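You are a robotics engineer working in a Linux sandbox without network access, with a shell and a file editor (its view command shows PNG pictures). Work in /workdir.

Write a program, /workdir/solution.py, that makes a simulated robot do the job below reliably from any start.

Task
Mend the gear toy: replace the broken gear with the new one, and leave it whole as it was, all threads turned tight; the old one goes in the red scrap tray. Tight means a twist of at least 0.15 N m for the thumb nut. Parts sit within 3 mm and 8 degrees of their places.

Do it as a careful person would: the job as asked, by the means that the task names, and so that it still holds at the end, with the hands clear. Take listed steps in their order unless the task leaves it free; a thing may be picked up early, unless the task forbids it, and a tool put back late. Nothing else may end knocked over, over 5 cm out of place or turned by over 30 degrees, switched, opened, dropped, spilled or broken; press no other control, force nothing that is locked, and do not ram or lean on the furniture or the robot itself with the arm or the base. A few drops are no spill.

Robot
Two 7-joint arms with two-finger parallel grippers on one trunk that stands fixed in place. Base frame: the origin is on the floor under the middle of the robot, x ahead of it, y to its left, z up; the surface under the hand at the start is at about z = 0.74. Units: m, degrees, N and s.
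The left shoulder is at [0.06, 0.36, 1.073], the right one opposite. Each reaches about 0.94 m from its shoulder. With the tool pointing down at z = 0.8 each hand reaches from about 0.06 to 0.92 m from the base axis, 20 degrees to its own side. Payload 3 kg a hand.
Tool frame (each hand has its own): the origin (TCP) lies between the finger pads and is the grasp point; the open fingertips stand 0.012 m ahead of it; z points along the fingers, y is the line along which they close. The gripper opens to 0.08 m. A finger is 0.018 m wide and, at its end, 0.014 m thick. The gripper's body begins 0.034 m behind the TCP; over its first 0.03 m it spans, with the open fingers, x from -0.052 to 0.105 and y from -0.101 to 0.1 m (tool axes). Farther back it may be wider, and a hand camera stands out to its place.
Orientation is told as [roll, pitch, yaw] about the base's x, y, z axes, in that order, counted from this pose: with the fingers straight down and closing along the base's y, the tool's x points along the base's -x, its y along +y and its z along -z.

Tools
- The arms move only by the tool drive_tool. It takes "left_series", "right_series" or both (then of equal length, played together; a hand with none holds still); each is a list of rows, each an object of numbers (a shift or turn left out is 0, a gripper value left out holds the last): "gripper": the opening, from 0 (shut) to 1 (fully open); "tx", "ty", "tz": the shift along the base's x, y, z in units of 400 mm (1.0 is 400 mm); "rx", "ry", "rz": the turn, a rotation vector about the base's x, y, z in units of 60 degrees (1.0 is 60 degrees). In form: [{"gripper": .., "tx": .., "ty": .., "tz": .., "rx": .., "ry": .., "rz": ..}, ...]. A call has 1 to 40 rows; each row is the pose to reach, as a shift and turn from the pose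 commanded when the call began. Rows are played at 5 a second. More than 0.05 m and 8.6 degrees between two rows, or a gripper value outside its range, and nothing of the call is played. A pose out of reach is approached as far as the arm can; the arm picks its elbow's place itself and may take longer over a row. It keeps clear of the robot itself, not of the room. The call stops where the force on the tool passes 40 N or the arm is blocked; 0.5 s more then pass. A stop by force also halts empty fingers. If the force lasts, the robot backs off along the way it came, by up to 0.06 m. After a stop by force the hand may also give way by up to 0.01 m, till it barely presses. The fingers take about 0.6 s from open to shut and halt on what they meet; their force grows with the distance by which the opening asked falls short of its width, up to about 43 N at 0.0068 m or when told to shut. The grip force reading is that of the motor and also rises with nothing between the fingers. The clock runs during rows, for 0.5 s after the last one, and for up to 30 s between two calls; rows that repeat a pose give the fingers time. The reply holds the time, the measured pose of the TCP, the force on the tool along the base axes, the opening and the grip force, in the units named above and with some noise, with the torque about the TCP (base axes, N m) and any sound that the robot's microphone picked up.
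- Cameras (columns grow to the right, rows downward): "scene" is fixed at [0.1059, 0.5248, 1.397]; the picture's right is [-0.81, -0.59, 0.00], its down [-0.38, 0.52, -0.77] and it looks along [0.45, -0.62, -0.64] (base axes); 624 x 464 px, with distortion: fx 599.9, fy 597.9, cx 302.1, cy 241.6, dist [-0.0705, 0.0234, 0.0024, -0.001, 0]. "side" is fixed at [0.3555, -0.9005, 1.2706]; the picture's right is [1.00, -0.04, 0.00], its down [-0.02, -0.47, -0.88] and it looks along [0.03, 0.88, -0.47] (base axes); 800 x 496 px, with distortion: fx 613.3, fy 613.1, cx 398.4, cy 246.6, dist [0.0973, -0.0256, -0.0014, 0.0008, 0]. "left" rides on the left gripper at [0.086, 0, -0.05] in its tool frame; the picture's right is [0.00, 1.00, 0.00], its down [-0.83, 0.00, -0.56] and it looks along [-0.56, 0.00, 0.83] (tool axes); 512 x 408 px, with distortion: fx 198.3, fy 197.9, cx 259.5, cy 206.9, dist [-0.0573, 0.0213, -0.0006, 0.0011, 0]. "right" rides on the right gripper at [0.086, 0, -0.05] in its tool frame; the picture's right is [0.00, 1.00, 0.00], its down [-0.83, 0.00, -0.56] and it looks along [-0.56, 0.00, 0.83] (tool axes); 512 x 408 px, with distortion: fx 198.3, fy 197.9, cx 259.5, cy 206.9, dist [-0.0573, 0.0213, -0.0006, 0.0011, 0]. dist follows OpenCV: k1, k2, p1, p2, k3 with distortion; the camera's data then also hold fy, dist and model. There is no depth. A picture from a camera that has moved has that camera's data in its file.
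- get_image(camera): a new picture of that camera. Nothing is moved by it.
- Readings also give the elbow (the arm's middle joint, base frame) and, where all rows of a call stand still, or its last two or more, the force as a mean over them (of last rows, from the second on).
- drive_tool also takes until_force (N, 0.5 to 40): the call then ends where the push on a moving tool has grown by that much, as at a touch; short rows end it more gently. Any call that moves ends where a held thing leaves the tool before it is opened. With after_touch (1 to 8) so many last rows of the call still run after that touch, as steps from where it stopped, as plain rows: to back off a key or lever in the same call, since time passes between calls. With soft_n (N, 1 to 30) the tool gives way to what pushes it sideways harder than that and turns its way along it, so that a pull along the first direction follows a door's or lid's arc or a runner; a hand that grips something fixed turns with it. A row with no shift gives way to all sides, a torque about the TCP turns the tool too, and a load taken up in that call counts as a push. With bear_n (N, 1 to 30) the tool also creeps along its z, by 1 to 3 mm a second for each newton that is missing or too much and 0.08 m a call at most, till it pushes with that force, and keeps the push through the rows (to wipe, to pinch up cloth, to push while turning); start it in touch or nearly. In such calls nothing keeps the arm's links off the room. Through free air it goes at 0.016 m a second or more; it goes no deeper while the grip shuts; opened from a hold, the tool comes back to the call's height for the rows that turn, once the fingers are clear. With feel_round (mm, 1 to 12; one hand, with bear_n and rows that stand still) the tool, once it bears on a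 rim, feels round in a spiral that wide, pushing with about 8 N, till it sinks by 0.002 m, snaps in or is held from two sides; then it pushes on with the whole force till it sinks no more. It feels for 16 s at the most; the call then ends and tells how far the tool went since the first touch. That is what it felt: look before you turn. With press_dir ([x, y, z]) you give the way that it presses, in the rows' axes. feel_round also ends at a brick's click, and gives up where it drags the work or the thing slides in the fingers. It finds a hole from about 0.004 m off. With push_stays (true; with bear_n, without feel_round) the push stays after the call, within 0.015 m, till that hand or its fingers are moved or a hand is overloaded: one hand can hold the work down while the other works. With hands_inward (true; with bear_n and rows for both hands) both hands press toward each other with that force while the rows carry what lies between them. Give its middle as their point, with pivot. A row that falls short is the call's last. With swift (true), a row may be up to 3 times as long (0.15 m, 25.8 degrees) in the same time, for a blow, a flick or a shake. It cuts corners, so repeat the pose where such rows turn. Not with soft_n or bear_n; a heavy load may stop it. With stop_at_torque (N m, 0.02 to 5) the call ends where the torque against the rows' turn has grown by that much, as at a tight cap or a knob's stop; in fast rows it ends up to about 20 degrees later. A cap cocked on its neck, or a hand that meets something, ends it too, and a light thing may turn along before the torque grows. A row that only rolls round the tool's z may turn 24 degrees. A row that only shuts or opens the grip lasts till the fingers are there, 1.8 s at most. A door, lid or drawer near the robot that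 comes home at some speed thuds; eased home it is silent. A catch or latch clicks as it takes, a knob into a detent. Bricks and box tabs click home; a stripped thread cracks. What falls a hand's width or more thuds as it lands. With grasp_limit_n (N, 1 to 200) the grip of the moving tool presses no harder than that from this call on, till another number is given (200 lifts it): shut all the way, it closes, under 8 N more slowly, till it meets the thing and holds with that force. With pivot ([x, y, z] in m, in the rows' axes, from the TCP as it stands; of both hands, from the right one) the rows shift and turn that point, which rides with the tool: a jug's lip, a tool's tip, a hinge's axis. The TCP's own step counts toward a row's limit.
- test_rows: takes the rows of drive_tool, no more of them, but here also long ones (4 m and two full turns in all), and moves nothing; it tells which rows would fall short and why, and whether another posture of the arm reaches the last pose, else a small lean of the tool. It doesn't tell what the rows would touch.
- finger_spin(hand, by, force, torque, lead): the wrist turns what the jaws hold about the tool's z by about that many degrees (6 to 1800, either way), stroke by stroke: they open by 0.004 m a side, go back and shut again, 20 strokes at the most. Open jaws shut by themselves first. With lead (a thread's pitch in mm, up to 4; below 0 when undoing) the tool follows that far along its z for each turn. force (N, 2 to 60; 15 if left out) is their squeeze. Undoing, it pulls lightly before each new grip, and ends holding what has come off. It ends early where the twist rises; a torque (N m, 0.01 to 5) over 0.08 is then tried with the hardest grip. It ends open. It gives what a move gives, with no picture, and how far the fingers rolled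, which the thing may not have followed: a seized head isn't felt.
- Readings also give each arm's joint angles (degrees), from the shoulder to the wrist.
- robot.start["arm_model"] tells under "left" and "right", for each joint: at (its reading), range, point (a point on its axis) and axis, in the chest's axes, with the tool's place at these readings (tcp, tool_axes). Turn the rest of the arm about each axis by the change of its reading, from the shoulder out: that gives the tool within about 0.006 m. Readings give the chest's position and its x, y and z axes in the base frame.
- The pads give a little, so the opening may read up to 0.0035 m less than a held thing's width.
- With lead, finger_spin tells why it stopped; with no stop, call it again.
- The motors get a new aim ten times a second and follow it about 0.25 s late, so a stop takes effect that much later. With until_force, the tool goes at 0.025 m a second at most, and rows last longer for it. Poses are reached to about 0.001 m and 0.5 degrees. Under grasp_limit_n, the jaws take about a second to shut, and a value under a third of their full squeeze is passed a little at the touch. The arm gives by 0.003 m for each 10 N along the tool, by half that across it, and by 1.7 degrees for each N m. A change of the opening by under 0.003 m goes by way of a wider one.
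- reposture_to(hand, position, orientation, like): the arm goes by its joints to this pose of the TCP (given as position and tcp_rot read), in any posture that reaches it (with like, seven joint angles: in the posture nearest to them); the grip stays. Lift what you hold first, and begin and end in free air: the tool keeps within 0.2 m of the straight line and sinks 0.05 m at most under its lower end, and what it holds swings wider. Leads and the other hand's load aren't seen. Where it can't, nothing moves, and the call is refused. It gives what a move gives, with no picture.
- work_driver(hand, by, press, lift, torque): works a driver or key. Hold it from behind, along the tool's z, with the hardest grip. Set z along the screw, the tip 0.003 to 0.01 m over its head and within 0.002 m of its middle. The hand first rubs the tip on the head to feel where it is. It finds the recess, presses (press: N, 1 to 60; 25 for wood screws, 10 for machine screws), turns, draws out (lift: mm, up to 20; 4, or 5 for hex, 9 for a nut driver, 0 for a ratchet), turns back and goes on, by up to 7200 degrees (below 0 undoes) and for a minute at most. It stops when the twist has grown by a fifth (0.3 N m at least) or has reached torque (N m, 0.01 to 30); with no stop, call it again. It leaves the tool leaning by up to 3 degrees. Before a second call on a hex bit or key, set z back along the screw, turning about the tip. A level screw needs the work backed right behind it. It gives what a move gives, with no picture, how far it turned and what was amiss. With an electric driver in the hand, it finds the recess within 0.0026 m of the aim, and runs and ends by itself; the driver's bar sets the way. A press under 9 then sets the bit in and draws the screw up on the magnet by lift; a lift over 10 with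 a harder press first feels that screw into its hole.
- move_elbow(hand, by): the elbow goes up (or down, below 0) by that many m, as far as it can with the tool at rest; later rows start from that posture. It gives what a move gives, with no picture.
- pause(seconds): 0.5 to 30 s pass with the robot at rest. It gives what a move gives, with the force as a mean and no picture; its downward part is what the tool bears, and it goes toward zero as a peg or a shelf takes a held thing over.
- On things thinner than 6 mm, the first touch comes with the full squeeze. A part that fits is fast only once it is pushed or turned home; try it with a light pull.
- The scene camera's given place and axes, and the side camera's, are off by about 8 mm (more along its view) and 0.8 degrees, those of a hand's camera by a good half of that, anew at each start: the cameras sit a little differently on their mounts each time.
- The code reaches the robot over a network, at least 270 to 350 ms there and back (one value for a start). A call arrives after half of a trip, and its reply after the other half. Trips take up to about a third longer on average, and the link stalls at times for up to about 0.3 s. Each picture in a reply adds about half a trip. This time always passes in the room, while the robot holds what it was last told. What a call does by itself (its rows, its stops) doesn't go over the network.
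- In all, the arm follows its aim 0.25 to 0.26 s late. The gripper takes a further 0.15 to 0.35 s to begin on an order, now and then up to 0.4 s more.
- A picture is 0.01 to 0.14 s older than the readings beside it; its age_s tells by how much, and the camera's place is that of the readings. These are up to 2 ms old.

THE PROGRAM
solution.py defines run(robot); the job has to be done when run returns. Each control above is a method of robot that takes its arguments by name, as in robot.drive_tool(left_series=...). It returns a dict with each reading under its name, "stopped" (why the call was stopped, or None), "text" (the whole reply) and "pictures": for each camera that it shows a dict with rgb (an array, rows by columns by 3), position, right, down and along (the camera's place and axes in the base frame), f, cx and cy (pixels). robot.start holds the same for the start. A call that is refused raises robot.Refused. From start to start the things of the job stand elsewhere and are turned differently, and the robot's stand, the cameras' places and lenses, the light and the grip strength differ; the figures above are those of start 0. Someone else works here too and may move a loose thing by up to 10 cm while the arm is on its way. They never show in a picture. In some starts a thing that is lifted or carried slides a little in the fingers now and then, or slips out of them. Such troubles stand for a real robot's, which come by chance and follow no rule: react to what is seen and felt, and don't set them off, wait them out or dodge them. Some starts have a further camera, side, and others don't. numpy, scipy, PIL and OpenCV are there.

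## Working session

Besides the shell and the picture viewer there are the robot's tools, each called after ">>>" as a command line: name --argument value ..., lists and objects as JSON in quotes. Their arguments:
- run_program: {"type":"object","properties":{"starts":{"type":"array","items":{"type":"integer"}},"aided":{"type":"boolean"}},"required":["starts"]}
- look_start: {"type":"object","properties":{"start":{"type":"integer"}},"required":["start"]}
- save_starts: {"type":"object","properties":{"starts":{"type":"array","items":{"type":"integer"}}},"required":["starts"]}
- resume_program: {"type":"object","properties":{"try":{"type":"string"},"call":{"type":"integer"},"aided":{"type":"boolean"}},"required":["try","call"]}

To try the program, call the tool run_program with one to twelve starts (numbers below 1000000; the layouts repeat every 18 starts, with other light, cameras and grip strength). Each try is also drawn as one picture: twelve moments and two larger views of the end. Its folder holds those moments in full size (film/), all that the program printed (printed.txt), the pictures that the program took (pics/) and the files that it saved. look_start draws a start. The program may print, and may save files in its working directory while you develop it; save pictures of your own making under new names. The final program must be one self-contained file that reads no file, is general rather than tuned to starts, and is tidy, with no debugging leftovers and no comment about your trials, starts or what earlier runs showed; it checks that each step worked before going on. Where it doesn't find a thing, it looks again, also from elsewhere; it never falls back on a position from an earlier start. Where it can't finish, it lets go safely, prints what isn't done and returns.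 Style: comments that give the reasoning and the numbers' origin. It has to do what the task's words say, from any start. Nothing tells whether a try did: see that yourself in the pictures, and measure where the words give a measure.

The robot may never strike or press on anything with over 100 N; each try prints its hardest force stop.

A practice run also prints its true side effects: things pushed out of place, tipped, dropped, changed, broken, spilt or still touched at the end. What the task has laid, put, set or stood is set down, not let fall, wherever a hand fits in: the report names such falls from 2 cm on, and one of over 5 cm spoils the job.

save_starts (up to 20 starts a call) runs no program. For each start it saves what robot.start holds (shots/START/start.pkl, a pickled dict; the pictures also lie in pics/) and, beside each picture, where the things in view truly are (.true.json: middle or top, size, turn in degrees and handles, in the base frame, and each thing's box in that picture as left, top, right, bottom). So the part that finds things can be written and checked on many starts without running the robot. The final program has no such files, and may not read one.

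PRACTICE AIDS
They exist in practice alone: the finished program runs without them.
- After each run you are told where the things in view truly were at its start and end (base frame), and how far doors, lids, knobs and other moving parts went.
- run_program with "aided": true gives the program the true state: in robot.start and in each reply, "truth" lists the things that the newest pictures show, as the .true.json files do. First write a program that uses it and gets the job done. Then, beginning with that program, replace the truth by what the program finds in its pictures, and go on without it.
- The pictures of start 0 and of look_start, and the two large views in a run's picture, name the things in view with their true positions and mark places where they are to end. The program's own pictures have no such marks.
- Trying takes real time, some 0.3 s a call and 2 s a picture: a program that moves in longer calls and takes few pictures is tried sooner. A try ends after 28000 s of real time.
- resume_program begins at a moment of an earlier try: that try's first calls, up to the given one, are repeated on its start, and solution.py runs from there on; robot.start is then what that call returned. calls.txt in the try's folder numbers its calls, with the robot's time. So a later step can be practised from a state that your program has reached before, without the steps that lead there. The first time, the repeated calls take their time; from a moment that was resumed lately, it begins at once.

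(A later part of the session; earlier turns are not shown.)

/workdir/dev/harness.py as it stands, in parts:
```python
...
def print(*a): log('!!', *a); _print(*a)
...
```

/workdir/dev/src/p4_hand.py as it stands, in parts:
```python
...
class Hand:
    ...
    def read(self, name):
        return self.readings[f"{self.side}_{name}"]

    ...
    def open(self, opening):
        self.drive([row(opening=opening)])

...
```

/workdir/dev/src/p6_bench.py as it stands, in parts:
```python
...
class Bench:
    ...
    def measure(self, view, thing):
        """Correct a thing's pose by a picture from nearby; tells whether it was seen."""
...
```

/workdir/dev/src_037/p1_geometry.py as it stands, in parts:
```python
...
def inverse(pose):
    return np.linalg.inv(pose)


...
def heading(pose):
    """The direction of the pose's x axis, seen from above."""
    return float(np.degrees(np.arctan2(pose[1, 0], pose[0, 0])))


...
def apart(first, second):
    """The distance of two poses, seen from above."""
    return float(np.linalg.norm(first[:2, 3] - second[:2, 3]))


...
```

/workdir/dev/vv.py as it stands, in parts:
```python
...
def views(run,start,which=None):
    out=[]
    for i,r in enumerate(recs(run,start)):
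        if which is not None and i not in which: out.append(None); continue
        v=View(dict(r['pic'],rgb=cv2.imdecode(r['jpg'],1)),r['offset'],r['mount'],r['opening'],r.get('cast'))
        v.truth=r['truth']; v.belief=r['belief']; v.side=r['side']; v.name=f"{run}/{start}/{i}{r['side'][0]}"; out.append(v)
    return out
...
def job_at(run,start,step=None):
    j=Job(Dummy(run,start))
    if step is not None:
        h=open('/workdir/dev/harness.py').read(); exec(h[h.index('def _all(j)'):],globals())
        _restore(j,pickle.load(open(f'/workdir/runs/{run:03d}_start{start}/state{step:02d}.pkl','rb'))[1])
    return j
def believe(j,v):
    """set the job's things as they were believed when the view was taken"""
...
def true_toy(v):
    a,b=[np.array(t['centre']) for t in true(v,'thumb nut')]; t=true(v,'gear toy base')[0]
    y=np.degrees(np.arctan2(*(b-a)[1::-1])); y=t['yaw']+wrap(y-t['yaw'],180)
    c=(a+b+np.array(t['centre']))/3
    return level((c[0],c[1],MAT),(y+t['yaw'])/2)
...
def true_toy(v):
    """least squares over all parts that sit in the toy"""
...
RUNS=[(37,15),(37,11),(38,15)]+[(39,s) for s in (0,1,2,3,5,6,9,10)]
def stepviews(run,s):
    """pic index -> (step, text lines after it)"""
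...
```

```bash
cd /workdir; cat dev/src/p7_job.py; cat dev/harness.py; cat dev/vv.py; cat dev/ed.py
```

```text
# ---------------------------------------------------------------------------
# The job. Each step goes on from wherever its part is, so it can be tried again.
# ---------------------------------------------------------------------------

DOWN = [0, 0, -1]
PITCH = 1 * MM  # of the M6 studs
THREAD = 6 * MM  # a nut has six turns to run from the thread's start to the cover
STROKE = 2 * Hand.WRIST_ROOM
NUT_OPENING = 0.033  # wider fingers would catch on the cover's ribs as the wrist turns back


class Job(Bench):
    def steps(self):
        """What there is to do, in the order of the leaflet: first backwards, then forwards."""
        steps = [("find the things", self.survey)]
        steps += [(f"pull off the {part.name}", self.pull_off, part)
                  for part in (self.flower, self.crank)]
        steps += [("unscrew a thumb nut", self.unscrew, nut) for nut in self.nuts[::-1]]
        steps += [("lift off the cover", self.uncover),
                  ("put the broken gear in the tray", self.scrap),
                  ("fit the new gear", self.fit_gear),
                  ("put the cover back", self.fit_cover)]
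        steps += [("screw a thumb nut tight", self.screw_on, nut) for nut in self.nuts]
        steps += [(f"push the {part.name} home", self.push_on, part)
                  for part in (self.crank, self.flower)]
        return steps + [("look the toy over", self.look_over)]

    def attempt(self, step, *arguments):
        """Do a step; after a trouble, lift the hands, look for what is missing and try again."""
        missing = None
        for tries_left in range(5, -1, -1):
            try:
                if missing:
                    self.find(missing)
                    missing = None
                return step(*arguments)
            except Trouble as trouble:
                if not tries_left:
                    raise
                print(f"Trying again: {trouble}.")
                missing = trouble.thing if isinstance(trouble, Missing) else missing
                self.clear_hands()

    def let_go(self):
        """Set down what the hands hold and move them clear."""
        self.clear_hands()
        for part in self.parts:
            if isinstance(part.carrier, Hand):
                self.park(part)
        self.withdraw()

    def withdraw(self):
        for hand in self.hands:
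            hand.rise(max(0.98 - hand.pose[2, 3], 0), Hand.STEP)

    # Taking the toy apart

    def pulling(self, part):
        """For pulling off the crank or flower: the puller, and in the toy's frame both tools.

        Their catches hold more than the toy weighs, so the other hand presses on the other
        shaft, 84 mm away. The hands only fit side by side when they lean apart.
        """
        end = np.sign(part.seat[0, 3])
        puller = self.hands[int(end * self.toy.pose[1, 0] < 0)]
        grip = part.seat @ part.grip_pose(0 if part is self.crank else 180 - heading(part.seat), 18)
        if part is self.flower:
            grip = raised(grip, 2.5 * MM)  # the leaning pads' corners have to clear the petals
        # The leaning fingertips bear on the crank's hub, or on the cover astride the bare shaft.
        height = 0.089 if part is self.flower else 0.060
        return puller, grip, tool_pose((-end * 0.042, 0, height), 90 - 90 * end, 32)

    def pull_off(self, part):
        if part.carrier is self.toy:
            puller, _, press = self.pulling(part)
            holder = self.other(puller)
            opening = 0 if part is self.flower else 0.015
            self.come_to(holder, self.toy, tool_pose((press[0, 3], 0, 0.14), tool_yaw(press)), 0.08)
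            press = self.toy.pose @ press
            self.travel(holder, raised(press, 0.04), opening)
            holder.approach(raised(press, 0.005))
            if not holder.push_down(0.009, 3):
                raise Missing(self.toy)
            holder.drive([row()] * 5, bear_n=20, press_dir=DOWN, push_stays=True)

            self.travel(puller, raised(self.toy.pose @ self.pulling(part)[1], HOVER), part.opening,
                        beside=True)
            self.refine(puller.look(), self.toy, (2, 2, 0, 0, 0, 1))
            puller.approach(self.toy.pose @ self.pulling(part)[1])
            local = self.take(puller, part, 200)
            if puller.rise(0.035, 0.005):
                raise Trouble(f"the {part.name} doesn't come off")
            if puller.width < part.width / 2:
                raise Trouble(f"the fingers slid off the {part.name}")
            part.carrier, part.local = puller, local
            holder.glide(raised(holder.pose @ shift(z=-0.04), 0.04))
        if isinstance(part.carrier, Hand):
            # The flower mustn't stand where the hands go next.
            tools = self.pulling(self.crank)[1:] if part is self.flower else ()
            self.park(part, [carried(self.toy.pose @ tool, hand_skin(36)) for tool in tools])

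    def nut_pose(self, hand, nut, height, wrist):
        """The tool's pose at the top 4.5 mm of a nut that stands this high over its seat."""
        point = carried(self.toy.pose @ nut.seat, (0, 0, nut.grip + height))
        return tool_pose(point, hand.yaw_at(point, wrist))

    def across(self, hand, nut, off):
        """The tool's pose at a nut, closing this many degrees off the toy's width."""
        point = carried(self.toy.pose @ nut.seat, (0, 0, nut.grip))
        poses = [tool_pose(point, heading(self.toy.pose) + off + flip) for flip in (0, 180)]
        return min(poses, key=lambda pose: abs(hand.wrist(pose)))

    def hand_at(self, nut):
        return min(self.hands, key=lambda hand: hand.strain(self.across(hand, nut, 0))
                   + apart(hand.pose, nut.pose))

    def wrench(self, hand, nut, angle, **options):
        """Turn a seated nut with the hardest grip; gives why the turn was stopped, or None.

        The fingers go 5 mm deeper for it, where they keep clear of the cover's ribs only across
        the toy. They also bear down, with about 12 N, or the toy would turn on the mat.
        """
        start = self.across(hand, nut, -np.sign(angle) * 25)
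        hand.follow(hand.route(start, hand.pose[2, 3], 0), NUT_OPENING)
        hand.approach(raised(start, -0.005))
        self.take(hand, nut, 200)
        hand.drive([row((0, 0, -0.0025)), row((0, 0, -0.005))])
        count = int(abs(angle) / 3)
        stopped = hand.drive([row(swing=(0, 0, angle * (k + 1) / count)) for k in range(count)],
                             **options)
        hand.drive([row(opening=NUT_OPENING)])
        hand.glide(tool_pose(place(start), tool_yaw(hand.pose)))
        return stopped

    def wind_back(self, hand, nut, way, height):
        """Open and turn the wrist to where a stroke begins; way is 1 to undo and -1 to do up."""
        start = self.nut_pose(hand, nut, height, -way * hand.sign * Hand.WRIST_ROOM)
        angle = hand.sign * (hand.wrist(start) - hand.wrist(hand.pose))
        count = int(abs(angle) / Hand.ROLL) + 1
        rows = [row(swing=(0, 0, angle * k / count)) for k in range(count + 1)]
        if hand.drive([dict(rows[0], **row(opening=NUT_OPENING))] + rows[1:]):
            raise Trouble("a finger caught on the toy")
        return start

    def stroke(self, hand, nut, way, climb, **options):
        """Turn a nut as far as the wrist goes, with a light grip that can't drag the toy."""
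        shares = [k / 12 for k in range(1, 13)] + [1]
        stopped = hand.drive([row(opening=0)] + [row((0, 0, climb * share),
                                                     (0, 0, way * STROKE * share))
                                                 for share in shares], grasp_limit_n=12, **options)
        if abs(hand.width - nut.width) > 0.003:
            raise Trouble("the thumb nut isn't between the fingers")
        return stopped

    def unscrew(self, nut):
        if nut.carrier is self.toy:
            hand = self.hand_at(nut)
            hover = raised(self.across(hand, nut, -25), HOVER)
            self.come_to(hand, self.toy, inverse(self.toy.pose) @ hover, NUT_OPENING)
            hand.approach(self.across(hand, nut, -25))
            self.wrench(hand, nut, 54)
            height, strokes = 0, 0
            while nut.carrier is self.toy:
                start = self.wind_back(hand, nut, 1, height)
                if strokes == 0 or apart(hand.pose, start) > 1.2 * MM:
                    hand.approach(start)
                climb = min(PITCH * STROKE / 360, THREAD - height)
                self.stroke(hand, nut, 1, climb)
                height, strokes = height + climb, strokes + 1
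                if strokes * STROKE / 360 * PITCH > THREAD + 0.2 * MM:
                    # A light pull tells whether it is off the thread.
                    rest = hand.pose
                    local = inverse(rest) @ raised(self.toy.pose @ nut.seat, THREAD)
                    if not hand.rise(0.012, 0.002, until_force=2):
                        nut.carrier, nut.local = hand, shift(y=-local[1, 3]) @ local
                    elif strokes < 11:
                        hand.glide(rest)
                    else:
                        hand.glide(rest)
                        raise Trouble("the thumb nut doesn't come off")
        if isinstance(nut.carrier, Hand):
            self.park(nut)

    def uncover(self):
        cover = self.cover
        if cover.carrier is self.toy:
            choices = [(hand.strain(cover.pose @ grip) + self.effort(hand, hand.pose, cover.pose @ grip)
                        + self.parking(hand, cover, grip)[0], hand, grip)
                       for hand in self.hands for grip in map(cover.grip_pose, cover.grip_turns)
                       if np.isfinite(hand.strain(cover.pose @ grip))]
            if not choices:
                raise Trouble("the cover is out of reach")
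            _, hand, grip = min(choices, key=lambda choice: choice[0])
            self.draw_out(hand, cover, grip)
        if isinstance(cover.carrier, Hand):
            self.park(cover)

    def draw_out(self, hand, part, grip):
        """Lift a part that sits loosely in the toy straight up off its shafts."""
        self.come_to(hand, self.toy, raised(part.local @ grip, HOVER), part.opening)
        hand.approach(part.pose @ grip)
        self.lift(hand, part, self.take(hand, part), part.entry + 0.006)

    def scrap(self):
        gear = self.old_gear
        places = [level((0, 0, 0.004), angle) for angle in range(0, 360, 30)]
        targets = [self.tray.pose @ pose for pose in places]
        if gear.carrier is self.toy:
            hand, grip = self.best_grip(gear, targets)
            self.draw_out(hand, gear, grip)
        hand = self.pick_up(gear, targets)
        grip = inverse(gear.local)
        _, target = self.best_target(hand, gear, grip, targets, self.obstacles())
        inside = inverse(self.tray.pose) @ target
        self.come_to(hand, self.tray, raised(inside @ grip, HOVER))
        self.set_down(hand, gear, self.tray.pose @ inside, self.tray)

    # Putting it together

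    def bring(self, part, angles=(0,), aside=0):
        """Hold a part over its seat, turned by the easiest of the angles; gives the hand.

        The hand looks at the toy from there, or from this far aside if the part is in the way.
        """
        def targets():
            return [spun(self.toy.pose @ part.seat, angle) for angle in angles]

        hand = self.pick_up(part, targets())
        grip = inverse(part.local)
        cost, target = self.best_target(hand, part, grip, targets(), self.obstacles())
        if np.isinf(cost):
            self.park(part)
            raise Trouble(f"the {part.name} needs another grip")
        part.seat = inverse(self.toy.pose) @ target
        hovers = [shift(y=side * aside) @ raised(part.seat @ grip, part.entry + 0.025)
                  for side in (-1, 1)]
        obstacles = self.obstacles()
        hover = min(hovers, key=lambda pose: self.effort(hand, hand.pose, self.toy.pose @ pose)
                    + self.awkwardness(hand, self.toy.pose @ pose, part.opening, obstacles))
        return hand, self.come_to(hand, self.toy, hover)

    def gap(self, part):
        """How far a held part is above its seat."""
        return part.pose[2, 3] - (self.toy.pose @ part.seat)[2, 3]

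    def lower_on(self, hand, part, force, rest=0):
        """Lower a part on its shafts until it is rest above its seat; feel round if it jams."""
        goal = self.toy.pose @ part.seat @ inverse(part.local)
        hand.glide(raised(goal, part.entry + 0.02))
        hand.approach(raised(goal, part.entry + 0.002))
        hand.push_down(self.gap(part) - rest + 0.004, force)
        for _ in range(2):
            if self.gap(part) < rest + 0.002:
                return
            if part is self.new_gear and self.gap(part) < 0.008:
                # It is on its pin, but tooth stands on tooth.
                hand.drive([row(swing=(0, 0, angle)) for angle in
                            (2, 4, 6, 8, 4, 0, -2, -4, -6, -8, -4, 0)], bear_n=5, press_dir=DOWN)
            else:
                hand.drive([row()] * 5, bear_n=8, feel_round=2.5, press_dir=DOWN)
            hand.push_down(max(self.gap(part) - rest, 0) + 0.004, force)
        if self.gap(part) >= rest + 0.002:
            hand.rise(part.entry + 0.01 - self.gap(part), 0.005)
            self.park(part)
            raise Trouble(f"the {part.name} didn't go on")

    def leave(self, hand, part):
        """Let go of a seated part, and see where the toy is after that."""
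        part.carrier, part.local = self.toy, part.seat
        hand.open(part.opening)
        hand.rise(HOVER)
        view = hand.look()
        self.measure(view, self.toy)
        return view

    def fit_gear(self):
        gear = self.new_gear
        hand, view = self.bring(gear, np.arange(16) * 22.5)
        # Teeth mesh when 16 times its turn and 12 times a neighbour's add up to half a tooth.
        for small in self.small_gears:
            self.refine(view, small, (0.5, 0.5, 0, 0, 0, 10))
        phase = np.angle(sum(np.exp(1j * np.radians(180 - 12 * heading(small.local)))
                             for small in self.small_gears), deg=True) / 16
        gear.seat = spun(gear.seat, wrap(phase - heading(gear.seat), 22.5))
        self.lower_on(hand, gear, 6)
        self.leave(hand, gear)

    def fit_cover(self):
        hand, _ = self.bring(self.cover, aside=0.08)
        self.lower_on(hand, self.cover, 5)
        self.leave(hand, self.cover)

    def screw_on(self, nut):
        if nut.carrier is not self.toy:
            hand, _ = self.bring(nut, range(0, 360, 30))
            self.lower_on(hand, nut, 3, THREAD)
            nut.carrier, nut.local = self.toy, raised(nut.seat, THREAD)
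        else:
            hand = self.hand_at(nut)
            hover = raised(self.across(hand, nut, 0), HOVER)
            self.come_to(hand, self.toy, inverse(self.toy.pose) @ hover, NUT_OPENING)
        height = nut.local[2, 3] - nut.seat[2, 3]
        for strokes in range(12):
            start = self.wind_back(hand, nut, -1, height)
            if strokes == 0 or apart(hand.pose, start) > 1.2 * MM:
                hand.approach(start)
            climb = min(PITCH * STROKE / 360, height)
            # Running free, the nut takes about 0.01 N m.
            stopped = self.stroke(hand, nut, -1, -climb, stop_at_torque=0.07)
            height -= climb
            nut.local = raised(nut.seat, height)
            if stopped and height < 1.5 * MM:
                hand.open(NUT_OPENING)
                # 0.15 N m is asked for; the fingers slip over the lobes from about 0.3.
                for torque in (0.24, 0.2):
                    if "torque" in (self.wrench(hand, nut, -72, stop_at_torque=torque) or ""):
                        nut.local = nut.seat
                        hand.rise(HOVER)
                        return
        raise Trouble("the thumb nut doesn't get tight")

    def push_on(self, part):
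        hand, _ = self.bring(part)
        hand.shut(200)
        # Its catch takes at about 10 N, has 1.3 mm of play, and then holds against a light pull.
        self.lower_on(hand, part, 18)
        fast = hand.rise(0.005, 0.001, until_force=2)
        hand.push_down(0.008, 18)
        if not fast:
            raise Trouble(f"the {part.name} isn't fast")
        self.leave(hand, part)

    def look_over(self):
        self.withdraw()


def run(robot):
    job = Job(robot)
    steps = job.steps()
    for index, (_, *step) in enumerate(steps):
        try:
            job.attempt(*step)
        except Trouble as trouble:
            print(f"Giving up: {trouble}. Not done: {'; '.join(step[0] for step in steps[index:])}.")
            try:
                job.let_go()
            except Trouble as further:
                print(f"The hands may not be clear: {further}.")
            return
    print("The toy is mended, and the broken gear is in the scrap tray.")


# ======================= development harness (not in the final file) =======================
import resource, pickle, time, os, traceback
_LOG = open('log.txt', 'w'); _REC = []; _N = [0]; _TR = [None]; _JOB = [None]
def log(*a): _LOG.write(' '.join(str(x) for x in a) + '\n'); _LOG.flush()
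def _p(T): return '(%.1f %.1f %.1f y%.1f t%.1f)' % (*(place(T) * 1000), heading(T), tilt(T))
_NAMES = {'toy': 'gear toy base', 'scrap tray': 'red scrap tray', 'cover': 'gear cover'}
def _truth(name, near):
    c = [t for t in (_TR[0] or []) if t['name'] == _NAMES.get(name, name) and 'centre' in t]
    if not c: return ''
    t = min(c, key=lambda t: np.linalg.norm(np.array(t['centre'][:2]) - near[:2]))
    return 'TRUE %s y%s t%s z%s' % (t['centre'][:2], t['yaw'], t['tilt'], t['foot_top_z'])
class _Robot:
    def __init__(s, r): s.r = r; s.start = r.start; s.Refused = r.Refused
    def __getattr__(s, name):
        def call(**kw):
            rep = getattr(s.r, name)(**kw); _N[0] += 1
            if name == 'get_image':
                _TR[0] = rep.get('truth'); log('#%d pic%d %s' % (_N[0], len(_REC), kw['camera']))
            elif name == 'drive_tool':
                n = 'left' if 'left_series' in kw else 'right'; rows = kw[n + '_series']
                o = {k: v for k, v in kw.items() if 'series' not in k and k != 'press_dir'}
                extra = [l[:150] for l in rep['text'].split('\n') if l and not l.startswith(('left_', 'right_', 'chest', 'clock', 'left joints', 'right joints'))]
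                log('#%d %.0fs %s x%d' % (_N[0], rep['clock'], n[0], len(rows)), rep[n + '_position'], rep[n + '_tcp_rot'], 'w', rep[n + '_grip_width'], 'F', rep.get(n + '_mean force', rep[n + '_force']), 'Tz', rep[n + '_ft_torque'][2],
                    'j', [round(rep[n + '_joint angles'][k]) for k in (2, 3, 6)], o or '', extra or '')
            return rep
        return call
_look = Hand.look
def _look2(s):
    pic = s.robot.get_image(camera=s.side)['pictures'][s.side]; v = View(pic, s.offset, s.mount, s.width, s.cast); v.index = len(_REC)
    rec = dict(pic={k: x for k, x in pic.items() if k != 'rgb'}, jpg=cv2.imencode('.png', np.asarray(pic['rgb']))[1], offset=s.offset, mount=s.mount, opening=s.width, cast=s.cast, side=s.side, truth=_TR[0], call=_N[0],
               belief={(t.name, i): (t.pose, getattr(t.carrier, 'name', getattr(t.carrier, 'side', None))) for i, t in enumerate(_JOB[0].things())})
    _REC.append(1)
    with open('views.pkl', 'ab') as f: pickle.dump(rec, f)
    return v
Hand.look = _look2
_fit = fit; _LAST = [None]
def fit(*a, **k):
    r = _fit(*a, **k); _LAST[0] = r; return r
def _wrap(cls, name, after):
    f = getattr(cls, name)
    def g(s, *a, **k):
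        pre = after(s, a, None, None); r = f(s, *a, **k); after(s, a, r, pre if pre is not None else 0); return r
    setattr(cls, name, g)
def _m(s, a, r, pre):
    t = a[1]
    if pre is None: _SH.clear(); return t.pose
    d = inverse(pre) @ t.pose
    log('   measure', t.name, r, ' '.join('%.2f' % x for x in _SH), _p(t.pose), 'change', _p(d), _truth(t.name, place(t.pose)))
_SH = []; _settle = settle
def settle(*a):
    r = _settle(*a); _SH.append(r[0]); return r
_wrap(Bench, 'measure', _m); _wrap(Bench, 'refine', _m)
def _h(s, a, r, pre):
    t = s.held_by(a[0])
    if pre is None: return t.local
    log('   hold', t.name, 'share %.2f' % _LAST[0][1], 'in tool', np.round(place(t.local) * 1000, 1), 'was', np.round(place(pre) * 1000, 1), 'turned', np.round(turn_between(pre, t.local), 1), _p(t.pose), _truth(t.name, place(t.pose)))
_wrap(Bench, 'check_hold', _h)
def _r(s, a, r, pre):
    if pre is not None: log('   recognise', a[1].name, r, _p(a[1].pose) + _truth(a[1].name, place(a[1].pose)) if r else '')
_wrap(Bench, 'recognise', _r)
def _c(s, a, r, pre):
    if pre is not None:
        k = inverse(NOMINAL_MOUNT) @ a[0].mount
        log('   mount', np.round(np.r_[place(k) / MM, turn_between(np.eye(4), k)], 2), _p(s.toy.pose), _truth('toy', place(s.toy.pose)))
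_wrap(Bench, 'calibrate', _c)
_print = print
def print(*a): log('!!', *a); _print(*a)
def run(robot):
    R = _Robot(robot); first = 0
    global RESUME
    if 'arm_model' in robot.start and robot.start['clock'] < 0.1: RESUME = None
    if RESUME:
        RESUME = min(RESUME.split(','), key=lambda f: abs(pickle.load(open(f, 'rb'))[1]['readings']['clock'] - robot.start.get('clock', 0)))
        log('resume', RESUME, robot.start.get('clock'), list(robot.start))
        first, job, N = pickle.load(open(RESUME, 'rb')); _N[0] = N
        pickle.dump(pickle.load(open(os.path.join(os.path.dirname(RESUME), 'start.pkl'), 'rb')), open('start.pkl', 'wb'))
        R.start = pickle.load(open(os.path.join(os.path.dirname(RESUME), 'start.pkl'), 'rb'))
    else:
        pickle.dump({k: v for k, v in robot.start.items()}, open('start.pkl', 'wb'))
    fresh = Job(R); _JOB[0] = fresh
    if RESUME: _restore(fresh, job)
    job = fresh; steps = job.steps(); t0 = time.time()
    try:
        for index, (name, *step) in enumerate(steps):
            if index < first: continue
            if index >= STOP: break
            log('==', index, name, 'call', _N[0], 'real %.0f cpu %.0f' % (time.time() - t0, time.process_time()))
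            pickle.dump((index, _state(job), _N[0]), open('state%02d.pkl' % index, 'wb'))
            try: job.attempt(*step)
            except Trouble as e:
                print('GAVE UP at', index, name, e); return
        print('DONE', job.hands[0].readings['clock'], 'real %.0f cpu %.0f mem %d' % (time.time() - t0, time.process_time(), resource.getrusage(0).ru_maxrss / 1000))
    except Exception:
        print(traceback.format_exc()[-900:])
def _all(j): return [j.toy, j.tray] + j.parts
def _state(j):
    every = _all(j) + j.hands
    return dict(things=[({k: v for k, v in vars(t).items() if k not in ('carrier', 'shape', 'skin')}, every.index(t.carrier) if t.carrier else None) for t in _all(j)],
                mounts=[h.mount for h in j.hands], casts=[h.cast for h in j.hands], readings={k: v for k, v in j.hands[0].readings.items() if k not in ('pictures', 'arm_model')}, table=j.table and vars(j.table))
def _restore(j, st):
    every = _all(j) + j.hands
    for t, (d, c) in zip(_all(j), st['things']):
        t.local = d['local']; t.carrier = None if c is None else every[c]
        if 'seat' in d: t.seat = d['seat']
    for h, m in zip(j.hands, st['mounts']): h.mount = m
    for h, c in zip(j.hands, st.get('casts', [None, None])): h.cast = c
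    j.hands[0].readings.update(st['readings'])
    if st['table']:
        j.table = Table.__new__(Table); vars(j.table).update(st['table'])
        if 'inner' in st['table']: j.table.free = st['table']['inner']; j.table.area = j.table.area > 0
# load all sources and the views of a run
import glob,pickle,json,os,time
for _f in sorted(glob.glob('/workdir/dev/src/p*.py')): exec(open(_f).read())
_vt=open('/workdir/dev/vt.py').read()
exec(_vt[_vt.index('def overlay'):])
def recs(run,start):
    out=[]
    with open(f'/workdir/runs/{run:03d}_start{start}/views.pkl','rb') as f:
        while True:
            try: out.append(pickle.load(f))
            except EOFError: return out
def views(run,start,which=None):
    out=[]
    for i,r in enumerate(recs(run,start)):
        if which is not None and i not in which: out.append(None); continue
        v=View(dict(r['pic'],rgb=cv2.imdecode(r['jpg'],1)),r['offset'],r['mount'],r['opening'],r.get('cast'))
        v.truth=r['truth']; v.belief=r['belief']; v.side=r['side']; v.name=f"{run}/{start}/{i}{r['side'][0]}"; out.append(v)
    return out
def bgr(v,gain=1): 
    im=np.clip(v.rgb[...,::-1]*gain,0,255).astype(np.uint8).copy(); cv2.putText(im,v.name,(4,14),0,0.5,(0,255,255),1); return im
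class Dummy:
    def __init__(s,run,start): s.start=pickle.load(open(f'/workdir/runs/{run:03d}_start{start}/start.pkl','rb'))
def job_at(run,start,step=None):
    j=Job(Dummy(run,start))
    if step is not None:
        h=open('/workdir/dev/harness.py').read(); exec(h[h.index('def _all(j)'):],globals())
        _restore(j,pickle.load(open(f'/workdir/runs/{run:03d}_start{start}/state{step:02d}.pkl','rb'))[1])
    return j
def believe(j,v):
    """set the job's things as they were believed when the view was taken"""
    pool=[j.toy,j.tray]+j.parts; used=[]
    for h in j.hands:
        if h.side==v.side:
            j.hands[0].readings[h.side+'_position']=place(v.tool); j.hands[0].readings[h.side+'_tcp_rot']=Rotation.from_matrix((v.tool@FINGERS_DOWN)[:3,:3]).as_euler('xyz',degrees=True)
    for (n,i),(T,c) in v.belief.items():
        t=next(t for t in pool if t.name==n and t not in used); used.append(t)
        t.put(T,{'toy':j.toy,'scrap tray':j.tray,'left':j.hands[0],'right':j.hands[1],None:None}[c])
    return j
def true(v,name): return [t for t in v.truth if t['name']==name]
def true_toy(v):
    a,b=[np.array(t['centre']) for t in true(v,'thumb nut')]; t=true(v,'gear toy base')[0]
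    y=np.degrees(np.arctan2(*(b-a)[1::-1])); y=t['yaw']+wrap(y-t['yaw'],180)
    c=(a+b+np.array(t['centre']))/3
    return level((c[0],c[1],MAT),(y+t['yaw'])/2)
exec(_vt[_vt.index('def offset_of'):_vt.index('ST15=')])
def true_toy(v):
    """least squares over all parts that sit in the toy"""
    t=true(v,'gear toy base')
    if not t or t[0]['tilt']>0: return None
    t=t[0]; c=np.array(t['centre'][:2]); d=np.array([np.cos(np.radians(t['yaw'])),np.sin(np.radians(t['yaw']))]); U=[0];P=[c]
    for n,us in (('crank gear',[-.042]),('flower gear',[.042]),('thumb nut',[-.084,.084]),('new gear',[0]),('gear cover',[0])):
        for x in true(v,n):
            for u in us:
                if np.linalg.norm(np.array(x['centre'][:2])-c-u*d)<0.0015 and x['centre'][2]<0.803 and (n!='gear cover'): U.append(u);P.append(x['centre'][:2])
    U=np.array(U);P=np.array(P); y=t['yaw']
    if np.ptp(U)>0.1:
        k=np.polyfit(U,P,1)[0]; y=(y+y+wrap(np.degrees(np.arctan2(k[1],k[0]))-y))/2
    d=np.array([np.cos(np.radians(y)),np.sin(np.radians(y))])
    return level((*(P-np.outer(U,d)).mean(0),MAT),y)
RUNS=[(37,15),(37,11),(38,15)]+[(39,s) for s in (0,1,2,3,5,6,9,10)]
def stepviews(run,s):
    """pic index -> (step, text lines after it)"""
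    import re
    out={};step=None;i=None
    for l in open(f'/workdir/runs/{run:03d}_start{s}/log.txt'):
        if l.startswith('=='): step=int(l.split()[1])
        m=re.match(r'#\d+ pic(\d+)',l)
        if m: i=int(m[1]); out[i]=[step,'']
        elif l.startswith('   ') and i is not None: out[i][1]+=l
    return out

def sub(p,old,new,n=1):
    p='/workdir/dev/src/'+p if '/' not in p else p
    s=open(p).read(); assert s.count(old)>=1,(p,old); open(p,'w').write(s.replace(old,new) if n==0 else s.replace(old,new,n))
def between(p,a,b,new):
    p='/workdir/dev/src/'+p if '/' not in p else p
    s=open(p).read(); i=s.index(a); k=s.index(b,i) if b else len(s); open(p,'w').write(s[:i]+new+s[k:])
G,S,V,H,R,B,J='p1_geometry.py','p2_shapes.py','p3_vision.py','p4_hand.py','p5_room.py','p6_bench.py','p7_job.py'
```

```bash
cd /workdir; cp -r dev/src dev/src_039; for s in 5 1; do awk '/^== 11/,0' runs/039_start$s/log.txt | cut -c1-230 | sed 's/ j \[[^]]*\]//' | head -48; echo; done
```

```text
== 11 push the crank home call 320 real 1150 cpu 29
#321 771s l x18 [0.5361, 0.1114, 0.8125] [0.3, 0.0, -113.3] w 0.0371 F [0.0, 0.4, 0.1] Tz 0.01  
#322 pic38 left
   measure crank True 0.76 (537.1 112.3 749.0 y-113.7 t0.0) change (-0.2 0.4 0.0 y-0.8 t0.0) TRUE [0.533, 0.102] y-113.0 t0 z[0.749, 0.793]
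#323 775s l x9 [0.5373, 0.1135, 0.7768] [-0.2, 0.1, -113.4] w 0.0371 F [0.1, 0.3, -0.8] Tz -0.01 {'until_force': 6} 
#324 776s l x3 [0.5373, 0.1125, 0.7719] [-0.2, 0.1, -113.9] w 0.0371 F [-0.6, -0.1, 0.1] Tz 0.02 {'until_force': 6} 
#325 777s l x2 [0.5378, 0.1121, 0.7686] [0.1, -0.3, -113.9] w 0.0371 F [-0.4, 0.7, -0.3] Tz -0.01 {'until_force': 6} 
#326 779s l x2 [0.537, 0.1124, 0.7685] [0.3, 0.4, -113.4] w 0.0371 F [0.2, -0.4, 0.6] Tz -0.02 {'until_force': 6} 
#327 781s l x2 [0.537, 0.1124, 0.7684] [0.3, 0.4, -113.4] w 0.0215 F [-0.05, -0.07, -0.01] Tz -0.01 {'grasp_limit_n': 25} 
#328 783s l x5 [0.5369, 0.1126, 0.7835] [0.3, 0.4, -113.4] w 0.0215 F [-0.8, 0.3, -0.4] Tz 0.0 {'until_force': 3} 
#329 786s l x12 [0.4726, -0.0081, 0.8519] [0.1, 0.3, -82.7] w 0.0215 F [-0.2, 0.8, 0.9] Tz 0.01  
#330 pic39 left
   hold crank share 0.58 in tool [-0.2 -0.  19. ] was [-0.2  0.  19.4] turned [ 0.  -0.9  0.2] (472.6 -8.2 832.9 y-83.2 t1.0) TRUE [0.474, -0.019] y-83.0 t0 z[0.832, 0.877]
   measure toy True 0.64 (466.9 -51.3 749.0 y-98.3 t0.0) change (2.0 0.3 0.0 y-0.2 t0.0) TRUE [0.467, -0.05] y-99.0 t0 z[0.749, 0.805]
#331 788s l x2 [0.4727, -0.0079, 0.8516] [0.2, 0.4, -82.7] w 0.0215 F [0.07, 0.01, -0.35] Tz 0.01 {'grasp_limit_n': 200} 
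#332 790s l x2 [0.473, -0.0095, 0.8475] [0.2, 0.9, -82.2] w 0.0215 F [-0.3, -0.3, 0.4] Tz 0.02  
#333 791s l x4 [0.4732, -0.0105, 0.837] [0.2, 1.4, -82.7] w 0.0215 F [0.4, -1.4, -1.1] Tz -0.02 {'until_force': 6} 
#334 793s l x3 [0.4727, -0.0096, 0.8319] [0.7, 1.4, -82.6] w 0.0215 F [0.3, -0.3, 0.1] Tz 0.04 {'until_force': 6} 
#335 794s l x2 [0.473, -0.0105, 0.8286] [0.2, 1.4, -82.1] w 0.0215 F [1.0, 0.1, -0.7] Tz 0.03 {'until_force': 6} 
#336 795s l x2 [0.4727, -0.0096, 0.8293] [0.2, 0.8, -82.6] w 0.0215 F [-0.3, -1.1, -0.8] Tz 0.0 {'until_force': 6} 
#337 798s l x10 [0.4731, -0.009, 0.8161] [0.2, 1.1, -82.6] w 0.0215 F [-0.4, 4.5, 9.2] Tz 0.03 {'until_force': 18} ['heard: snap']
#338 800s l x7 [0.473, -0.0089, 0.8161] [0.2, 0.9, -82.6] w 0.0215 F [0.0, -0.1, 0.5] Tz 0.01 {'until_force': 2} ["stopped in row 3 (left hand): the force on the tool changed by as much as was asked; the commanded
#339 802s l x6 [0.4732, -0.009, 0.8161] [0.2, 0.9, -82.6] w 0.0215 F [-0.2, 1.1, 1.2] Tz 0.01 {'until_force': 18} ["stopped in row 6 (left hand): the force on the tool changed by as much as was asked; the commande
#340 803s l x1 [0.4732, -0.009, 0.8161] [0.2, 0.9, -82.6] w 0.0375 F [-0.07, 0.21, 0.09] Tz -0.01  
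#341 805s l x4 [0.4734, -0.0087, 0.8613] [0.1, 0.9, -82.6] w 0.0375 F [-0.9, -0.1, -0.3] Tz 0.04  
#342 pic40 left
   measure toy True 0.69 (467.0 -50.9 749.0 y-98.3 t0.0) change (-0.5 0.0 0.0 y-0.0 t0.0) TRUE [0.467, -0.05] y-99.0 t0 z[0.749, 0.805]
== 12 push the flower wheel home call 342 real 1200 cpu 29
#343 808s l x10 [0.4229, 0.149, 0.9298] [-0.2, 0.2, -70.9] w 0.0375 F [1.1, -0.9, -0.1] Tz 0.02  
#344 812s r x15 [0.487, -0.3141, 0.8328] [0.1, 0.1, 51.5] w 0.0363 F [0.5, -0.3, -0.2] Tz -0.02  
#345 pic41 right
   measure flower wheel True 0.94 (488.8 -312.8 749.0 y-83.4 t0.0) change (-0.4 0.2 0.0 y-0.0 t0.0) TRUE [0.489, -0.314] y-83.0 t0 z[0.749, 0.787]
#346 816s r x9 [0.4903, -0.3126, 0.7972] [0.1, 0.1, 51.5] w 0.0363 F [-0.1, 0.2, 0.1] Tz -0.04 {'until_force': 6} 
#347 817s r x3 [0.4891, -0.3128, 0.7914] [-0.3, -0.3, 51.5] w 0.0363 F [-0.1, -0.5, -0.6] Tz -0.01 {'until_force': 6} 
#348 818s r x2 [0.4882, -0.3123, 0.7887] [0.1, 0.0, 52.0] w 0.0363 F [-0.6, 0.8, -0.7] Tz 0.02 {'until_force': 6} 
#349 820s r x2 [0.4894, -0.3133, 0.7887] [0.1, 0.0, 51.5] w 0.0363 F [-1.0, 0.2, 0.6] Tz 0.01 {'until_force': 6} 
#350 822s r x2 [0.4894, -0.3132, 0.7887] [0.1, 0.0, 51.5] w 0.0202 F [0.05, 0.04, -0.27] Tz 0.03 {'grasp_limit_n': 25} 
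#351 823s r x5 [0.4891, -0.3128, 0.8034] [0.1, 0.0, 51.5] w 0.0202 F [0.2, 0.1, -0.7] Tz -0.02 {'until_force': 3} 
#352 826s l x9 [0.4809, 0.3616, 0.9304] [0.2, -0.2, -40.7] w 0.0375 F [0.6, 0.8, -0.1] Tz 0.03  
#353 830s r x14 [0.4606, -0.0916, 0.8745] [0.0, 0.0, 51.5] w 0.0202 F [0.2, 0.3, -0.3] Tz -0.02  
#354 pic42 right
   hold flower wheel share 0.67 in tool [-1.  -0.  39.6] was [ 0.   0.  39.7] turned [-0.1 -0.9  1.1] (461.2 -90.9 834.9 y-84.5 t0.9) TRUE [0.461, -0.094] y-83.0 t2 z[0.834, 0.874]
   measure toy True 0.87 (467.7 -49.5 749.0 y-98.6 t0.0) change (-1.4 0.5 0.0 y-0.2 t0.0) TRUE [0.467, -0.05] y-99.0 t0 z[0.749, 0.805]
#355 832s r x2 [0.4607, -0.0921, 0.8745] [0.0, 0.0, 51.4] w 0.0199 F [0.14, -0.25, -0.02] Tz 0.0 {'grasp_limit_n': 200} 
#356 833s r x2 [0.4611, -0.0922, 0.8666] [0.0, 1.0, 52.1] w 0.0199 F [0.4, 0.3, -0.4] Tz -0.01  
#357 834s r x3 [0.4608, -0.0909, 0.8571] [0.0, 1.1, 52.1] w 0.0199 F [-0.5, -0.7, 0.4] Tz -0.02 {'until_force': 6} 
#358 836s r x2 [0.462, -0.0916, 0.8531] [0.0, 1.0, 52.6] w 0.0199 F [-0.2, 0.3, 0.6] Tz -0.01 {'until_force': 6} 
#359 837s r x2 [0.4607, -0.0909, 0.8488] [-0.4, 0.7, 52.1] w 0.0199 F [-0.3, 0.2, 0.1] Tz 0.03 {'until_force': 6} 

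== 11 push the crank home call 346 real 1194 cpu 28
#347 815s r x12 [0.4737, -0.4337, 0.9302] [-0.1, -0.1, 31.5] w 0.0332 F [-0.1, 0.6, 0.7] Tz 0.04  
#348 819s l x17 [0.5147, -0.0, 0.8131] [0.0, 0.0, -63.0] w 0.0375 F [-0.1, -0.4, 0.2] Tz -0.05  
#349 pic40 left
   measure crank True 0.76 (514.6 0.7 749.0 y-63.6 t0.0) change (1.0 0.4 0.0 y-0.8 t0.0) TRUE [0.519, -0.008] y-63.0 t0 z[0.749, 0.793]
#350 822s l x9 [0.5144, 0.0026, 0.7761] [-0.1, 0.1, -63.6] w 0.0375 F [0.0, 0.8, 0.1] Tz -0.04 {'until_force': 6} 
#351 824s l x2 [0.5138, 0.001, 0.772] [-0.1, 0.1, -63.6] w 0.0375 F [0.4, -0.3, 0.9] Tz 0.01 {'until_force': 6} 
#352 825s l x2 [0.515, 0.0001, 0.7686] [-0.1, 0.1, -63.6] w 0.0375 F [-1.2, 0.2, -0.5] Tz -0.04 {'until_force': 6} 
#353 826s l x2 [0.5149, 0.0002, 0.7686] [0.3, -0.5, -63.6] w 0.0375 F [-1.1, 0.3, 0.7] Tz 0.01 {'until_force': 6} 
#354 829s l x2 [0.5149, 0.0002, 0.7685] [0.3, -0.5, -63.6] w 0.0215 F [-0.01, -0.04, -0.03] Tz 0.01 {'grasp_limit_n': 25} 
#355 830s l x5 [0.5152, 0.0007, 0.7837] [0.3, -0.5, -63.6] w 0.0215 F [-0.3, 0.2, 0.1] Tz -0.01 {'until_force': 3} 
#356 834s l x12 [0.6027, -0.0904, 0.8537] [0.2, -0.2, -108.0] w 0.0215 F [0.1, 1.2, 0.4] Tz 0.03  
#357 pic41 left
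   hold crank share 0.58 in tool [ 0.8 -0.1 18.9] was [ 0.7  0.  19.5] turned [ 0.  -1.   0.4] (602.9 -89.7 834.8 y-108.5 t0.7) TRUE [0.6, -0.1] y-108.0 t1 z[0.835, 0.879]
   measure toy True 0.49 0.45 0.45 (579.4 -125.6 749.0 y-123.2 t0.0) change (1.3 -0.0 0.0 y-0.1 t0.0) TRUE [0.58, -0.125] y-123.0 t0 z[0.749, 0.805]
#358 836s l x2 [0.6028, -0.0903, 0.8538] [0.2, -0.3, -108.4] w 0.0213 F [0.0, 0.11, -0.16] Tz 0.01 {'grasp_limit_n': 200} 
#359 838s l x2 [0.6024, -0.0913, 0.847] [0.3, 0.4, -107.9] w 0.0213 F [0.8, 0.6, -0.3] Tz 0.0  
#360 839s l x4 [0.6012, -0.0911, 0.8365] [0.3, 0.4, -107.9] w 0.0213 F [-0.1, -0.5, 0.6] Tz -0.01 {'until_force': 6} 
#361 840s l x2 [0.6019, -0.0908, 0.8321] [0.3, 0.4, -108.0] w 0.0213 F [-0.1, 0.3, -0.4] Tz 0.01 {'until_force': 6} 
#362 842s l x2 [0.6023, -0.0913, 0.8282] [0.5, 0.6, -107.6] w 0.0213 F [0.3, -0.1, -0.3] Tz 0.02 {'until_force': 6} 
#363 843s l x2 [0.6025, -0.0922, 0.829] [0.5, 0.6, -107.6] w 0.0213 F [-0.3, -1.0, -0.4] Tz 0.01 {'until_force': 6} 
#364 845s l x10 [0.6035, -0.0929, 0.827] [0.5, 0.6, -107.6] w 0.0213 F [-0.2, 0.1, 0.8] Tz 0.02 {'until_force': 18} ["stopped in row 8 (left hand): the force on the tool changed by as much as was asked; the command
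#365 850s l x5 [0.6021, -0.0909, 0.8161] [0.1, 0.7, -107.6] w 0.0213 F [0.21, 0.17, 5.99] Tz 0.05 {'bear_n': 8, 'feel_round': 2.5} ['the left tool went since the first touch: [-0.0015, 0.0012, -0.0108]', 'heard: sn
#366 852s l x4 [0.6024, -0.0912, 0.8161] [0.1, 0.7, -107.6] w 0.0213 F [-2.1, 2.3, 9.1] Tz -0.04 {'until_force': 18} 
#367 854s l x7 [0.6023, -0.0911, 0.8161] [0.1, 0.7, -107.6] w 0.0213 F [0.1, 0.8, -0.5] Tz -0.04 {'until_force': 2} 
#368 856s l x6 [0.6027, -0.0914, 0.8161] [0.1, 0.6, -107.6] w 0.0213 F [-3.1, 2.5, 13.1] Tz 0.05 {'until_force': 18} 
!! Trying again: the crank isn't fast.
#369 858s l x5 [0.6014, -0.0905, 0.871] [0.2, 1.0, -107.6] w 0.0212 F [0.6, -0.4, -4.5] Tz -0.03  
#370 860s l x5 [0.6032, -0.0921, 0.8531] [0.1, 0.2, -107.7] w 0.0212 F [-0.9, 0.2, -3.7] Tz 0.01  
#371 pic42 left
   hold crank share 0.51 in tool [ 0.8 -0.1 18.8] was [ 0.8 -0.1 18.9] turned [ 0.  -0.7 -0.1] (603.4 -91.3 834.3 y-108.0 t1.0) TRUE [0.6, -0.101] y-107.0 t0 z[0.833, 0.878]
   measure toy True 0.42 0.42 0.42 0.06 (570.7 -125.9 749.0 y-121.8 t0.0) change (5.0 -7.1 0.0 y1.4 t0.0) TRUE [0.581, -0.126] y-123.0 t5 z[0.773, 0.846]
#372 862s l x2 [0.6033, -0.0917, 0.8529] [0.0, 0.2, -107.6] w 0.0212 F [0.24, 0.13, -4.46] Tz -0.04 {'grasp_limit_n': 200} 
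#373 863s l x2 [0.5914, -0.0905, 0.8469] [0.2, 1.1, -107.1] w 0.0212 F [-0.1, 0.2, -4.4] Tz 0.01  
#374 865s l x4 [0.5934, -0.0923, 0.836] [0.5, 1.3, -106.7] w 0.0212 F [0.5, 0.0, -4.3] Tz 0.01 {'until_force': 6} 
#375 866s l x2 [0.5929, -0.0909, 0.8318] [0.5, 1.1, -106.2] w 0.0212 F [1.0, -0.2, -2.9] Tz 0.03 {'until_force': 6} 
#376 867s l x2 [0.5923, -0.0919, 0.8292] [0.1, 0.9, -106.7] w 0.0212 F [-0.4, 0.3, -3.1] Tz 0.0 {'until_force': 6} 
#377 868s l x2 [0.5924, -0.091, 0.8285] [0.5, 1.1, -106.7] w 0.0212 F [0.0, -1.4, -3.7] Tz 0.02 {'until_force': 6} 
#378 871s l x10 [0.5929, -0.0907, 0.8161] [0.4, 1.4, -106.7] w 0.0212 F [-0.9, 3.0, 5.5] Tz 0.0 {'until_force': 18} 
#379 873s l x7 [0.5925, -0.0907, 0.817] [0.4, 1.4, -106.7] w 0.0212 F [0.0, 1.0, -0.5] Tz 0.01 {'until_force': 2} ["stopped in row 3 (left hand): the force on the tool changed by as much as was asked; the commanded
#380 875s l x6 [0.5933, -0.091, 0.8164] [0.3, 1.4, -106.7] w 0.0213 F [-4.0, 4.5, 11.7] Tz -0.02 {'until_force': 18} 
#381 877s l x1 [0.5932, -0.0909, 0.8164] [0.4, 1.3, -106.7] w 0.0374 F [-0.05, 0.15, -0.13] Tz -0.03  
#382 878s l x4 [0.593, -0.0908, 0.8539] [0.4, 1.3, -106.7] w 0.0374 F [1.0, 0.6, 0.6] Tz 0.0  
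#383 pic43 left
   measure toy True 0.56 (572.0 -125.4 749.0 y-120.9 t0.0) change (-1.1 0.8 0.0 y1.0 t0.0) TRUE [0.572, -0.124] y-121.0 t0 z[0.749, 0.805]
== 12 push the flower wheel home call 383 real 1317 cpu 30
#384 882s l x13 [0.4227, 0.1511, 0.9308] [0.1, 0.4, -96.3] w 0.0374 F [0.3, 0.5, -0.3] Tz 0.01  
#385 886s r x12 [0.5382, -0.3752, 0.8348] [-0.1, 0.0, 41.1] w 0.0359 F [-0.6, -0.6, 0.2] Tz 0.0  
```

```bash
cd /workdir; cat runs/039_start*/log.txt | grep '^   measure' | python3 -c "
import sys,re,collections
d=collections.defaultdict(list)
for l in sys.stdin:
    m=re.match(r'   measure (.*?) (True|False) ([0-9. ]*)\(',l)
    sh=[float(x) for x in m[3].split()]
    d[m[1]].append(max(sh))
for k,v in d.items(): print(k,len(v),' '.join('%d'%(100*x) for x in sorted(v)[:45]))
"; cat dev/t8.py | head -40
```

```text
toy 129 20 34 41 42 43 49 50 55 55 56 56 59 61 61 61 62 64 64 66 66 67 68 68 68 69 69 69 70 70 70 71 72 72 73 73 74 74 75 75 75 75 76 76 76 77
flower wheel 12 86 90 91 91 92 92 93 93 93 94 95 96
crank 19 28 60 62 63 64 66 70 71 74 74 75 75 75 75 76 76 76 76 79
thumb nut 28 18 47 50 52 53 57 64 69 69 69 70 73 73 74 75 76 76 78 80 81 81 82 83 83 84 84 86 87
cover 15 41 45 48 51 55 56 63 65 66 67 74 76 78 79 80
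scrap tray 7 55 61 63 71 76 76 88
broken gear 7 51 52 53 54 55 56 62
new gear 8 48 56 59 59 60 62 67 71
crank gear 8 0 0 0 0 0 0 0 0
flower gear 8 52 54 56 56 56 59 61 62
exec(open('/workdir/dev/vv.py').read())
import collections
# residual of each base edge point against the true pose, by side and by the angle it is seen under
R=[]
for run,s in RUNS:
    sv=stepviews(run,s); use=[i for i,(st,t) in sv.items() if 'measure toy True' in t or (st==0 and i>1)]
    vs=views(run,s,use); j=job_at(37,15,1)
    Ts=[]
    for i in use:
        v=vs[i]; T=true_toy(v)
        if T is None: continue
        if sv[i][0]==0:
            j=job_at(run,s,1); v.mount=j.hands[v.side=='right'].mount; j.toy.put(T)
        else: believe(j,v); j.toy.put(T)
        for c,pts,px,n in v.outline(j.looks(j.toy),T,spacing=4):
            if c!='green': continue
            o,cl=v.edge_offsets(c,px,n,4); cam=place(inverse(T)@v.camera)
            for side,(ax,sg,half) in enumerate(((0,-1,.1046),(0,1,.1046),(1,-1,.0496),(1,1,.0496))):
                m=(sg*pts[:,ax]>half-0.005)&(np.abs(pts[:,1-ax])<(.042,.097)[ax])&(cl>0.3)
                if m.sum()<6: continue
                dist=np.linalg.norm(pts[m]-cam,axis=1); P=pts[m]; d=np.zeros(3); d[ax]=sg*MM
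                per=((v.project(carried(T,P+d))-px[m])*n[m]).sum(1)
                ang=np.degrees(np.arctan2(sg*cam[ax]-half,cam[2]-0.01))
                R.append((side,ang,np.median(o[m]),np.median(o[m]/np.abs(per)),np.median(dist)))
R=np.array(R); np.save('dev/baseres.npy',R)
for a in range(-70,50,10):
    print(a,' | '.join('%5.2fpx %5.2fmm sd%.2f n%3d'%(np.median(R[m,2]),np.median(R[m,3]),1.5*np.median(abs(R[m,3]-np.median(R[m,3]))),m.sum()) if m.sum()>1 else ' '*27 for m in [(R[:,0]==k)&(R[:,1]>=a)&(R[:,1]<a+10) for k in range(4)]))
```

```bash
cd /workdir; grep -h -B1 -A4 "left the tool" runs/039_start*/log.txt | cut -c1-260 | sed 's/ j \[[^]]*\]//' | head -24; cat > dev/t10.py <<'E'
exec(open('/workdir/dev/vv.py').read())
# error of the toy fit against the truth in all hover views, per step
import collections,sys
E=collections.defaultdict(list)
for run,s in RUNS:
    sv=stepviews(run,s); use=[i for i,(st,t) in sv.items() if 'measure toy True' in t]
    vs=views(run,s,use); j=job_at(37,15,1)
    for i in use:
        v=vs[i]; T=true_toy(v)
        if T is None: continue
        believe(j,v)
        if apart(j.toy.pose,T)>0.006: continue
        ok=j.measure(v,j.toy); d=inverse(T)@j.toy.pose
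        E[sv[i][0]].append((d[0,3]*1000,d[1,3]*1000,heading(d),ok))
for k in sorted(E):
    a=np.array(E[k],float); print(k,len(a),'ok',int(a[:,3].sum()),'rms',np.round(np.sqrt((a[:,:3]**2).mean(0)),2),'max',np.round(abs(a[:,:3]).max(0),2))
E
time python3 dev/t10.py
```

```text
#39 94s l x18 [0.4775, 0.3252, 0.9305] [0.1, -0.1, -104.1] w 0.0001 F [-1.0, 1.1, 0.3] Tz 0.02  
#40 98s r x23 [0.519, -0.2302, 0.8737] [-0.2, 0.0, 71.7] w 0.0 F [0.1, -0.2, -0.3] Tz 0.02  ['stopped in row 14 (right hand): the held thing left the tool; the commanded pose is now the measured one']
!! Trying again: the right hand was stopped in row 14 (right hand): the held thing left the tool; the commanded pose is now the measured one.
#41 102s r x13 [0.5246, -0.226, 0.8127] [0.2, -17.5, 132.2] w 0.0 F [-0.5, -0.4, -0.5] Tz 0.03  
#42 pic10 right
!! Trying again: the flower wheel isn't where it was.
#43 103s r x1 [0.5246, -0.226, 0.8127] [0.2, -17.5, 132.3] w 0.0079 F [0.16, -0.27, 0.11] Tz -0.02  
--
#241 573s r x9 [0.4221, -0.5705, 0.9303] [-0.2, 0.0, 15.7] w 0.033 F [1.4, 0.2, 0.5] Tz -0.02  
#242 575s l x17 [0.3406, 0.1315, 0.8436] [-0.5, -0.1, -117.9] w 0.0267 F [0.3, -0.9, -0.3] Tz -0.02  ['stopped in row 4 (left hand): the held thing left the tool; the commanded pose is now the measured one']
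!! Trying again: the left hand was stopped in row 4 (left hand): the held thing left the tool; the commanded pose is now the measured one.
#243 577s l x3 [0.3385, 0.1329, 0.8784] [-0.4, -0.1, -117.9] w 0.0 F [0.3, 0.2, -0.2] Tz -0.01  
#244 581s l x16 [0.3298, -0.151, 0.8481] [-0.6, 0.2, -87.4] w 0.0 F [-0.6, 0.6, 0.6] Tz -0.02  
#245 pic32 left
!! Trying again: the cover isn't where it was.
--
#235 535s r x5 [0.5378, -0.0985, 0.7848] [-0.2, 0.4, -145.8] w 0.0242 F [0.1, 0.0, 0.1] Tz 0.04 {'until_force': 3} 
#236 538s r x14 [0.4946, -0.1243, 0.8522] [0.1, 0.1, 152.1] w 0.0001 F [-1.4, 0.2, 0.9] Tz 0.01  ['stopped in row 11 (right hand): the held thing left the tool; the commanded pose is now the measured one']
!! Trying again: the right hand was stopped in row 11 (right hand): the held thing left the tool; the commanded pose is now the measured one.
#237 540s r x3 [0.4943, -0.1238, 0.8785] [0.0, 0.2, 151.5] w 0.0001 F [0.6, -0.7, 0.1] Tz -0.01  
#238 542s r x7 [0.4494, -0.1456, 0.8532] [-0.1, 0.4, 124.3] w 0.0001 F [0.5, 0.0, -0.3] Tz 0.03  
#239 pic35 right
!! Trying again: the thumb nut isn't where it was.
1 20 ok 20 rms [0.6  0.32 0.2 ] max [0.94 0.74 0.41]
2 24 ok 24 rms [0.54 0.38 0.31] max [0.96 0.83 0.49]
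3 9 ok 9 rms [0.33 0.54 0.17] max [0.56 0.96 0.28]
4 9 ok 9 rms [0.42 0.36 0.15] max [0.77 0.66 0.36]
5 9 ok 9 rms [0.29 0.23 0.33] max [0.69 0.37 0.59]
6 10 ok 10 rms [0.31 0.26 0.33] max [0.79 0.46 0.57]
7 17 ok 17 rms [0.32 0.31 0.34] max [0.79 0.57 0.58]
8 16 ok 16 rms [0.28 0.37 0.33] max [0.55 0.84 0.54]
9 7 ok 7 rms [0.39 0.3  0.26] max [0.66 0.7  0.46]
10 7 ok 7 rms [0.64 0.24 0.26] max [1.31 0.38 0.44]
11 13 ok 13 rms [1.3  0.35 0.24] max [1.94 0.81 0.47]
12 11 ok 11 rms [0.43 0.3  0.21] max [0.73 0.49 0.6 ]
real	0m21.481s
user	0m21.012s
sys	0m0.405s
```

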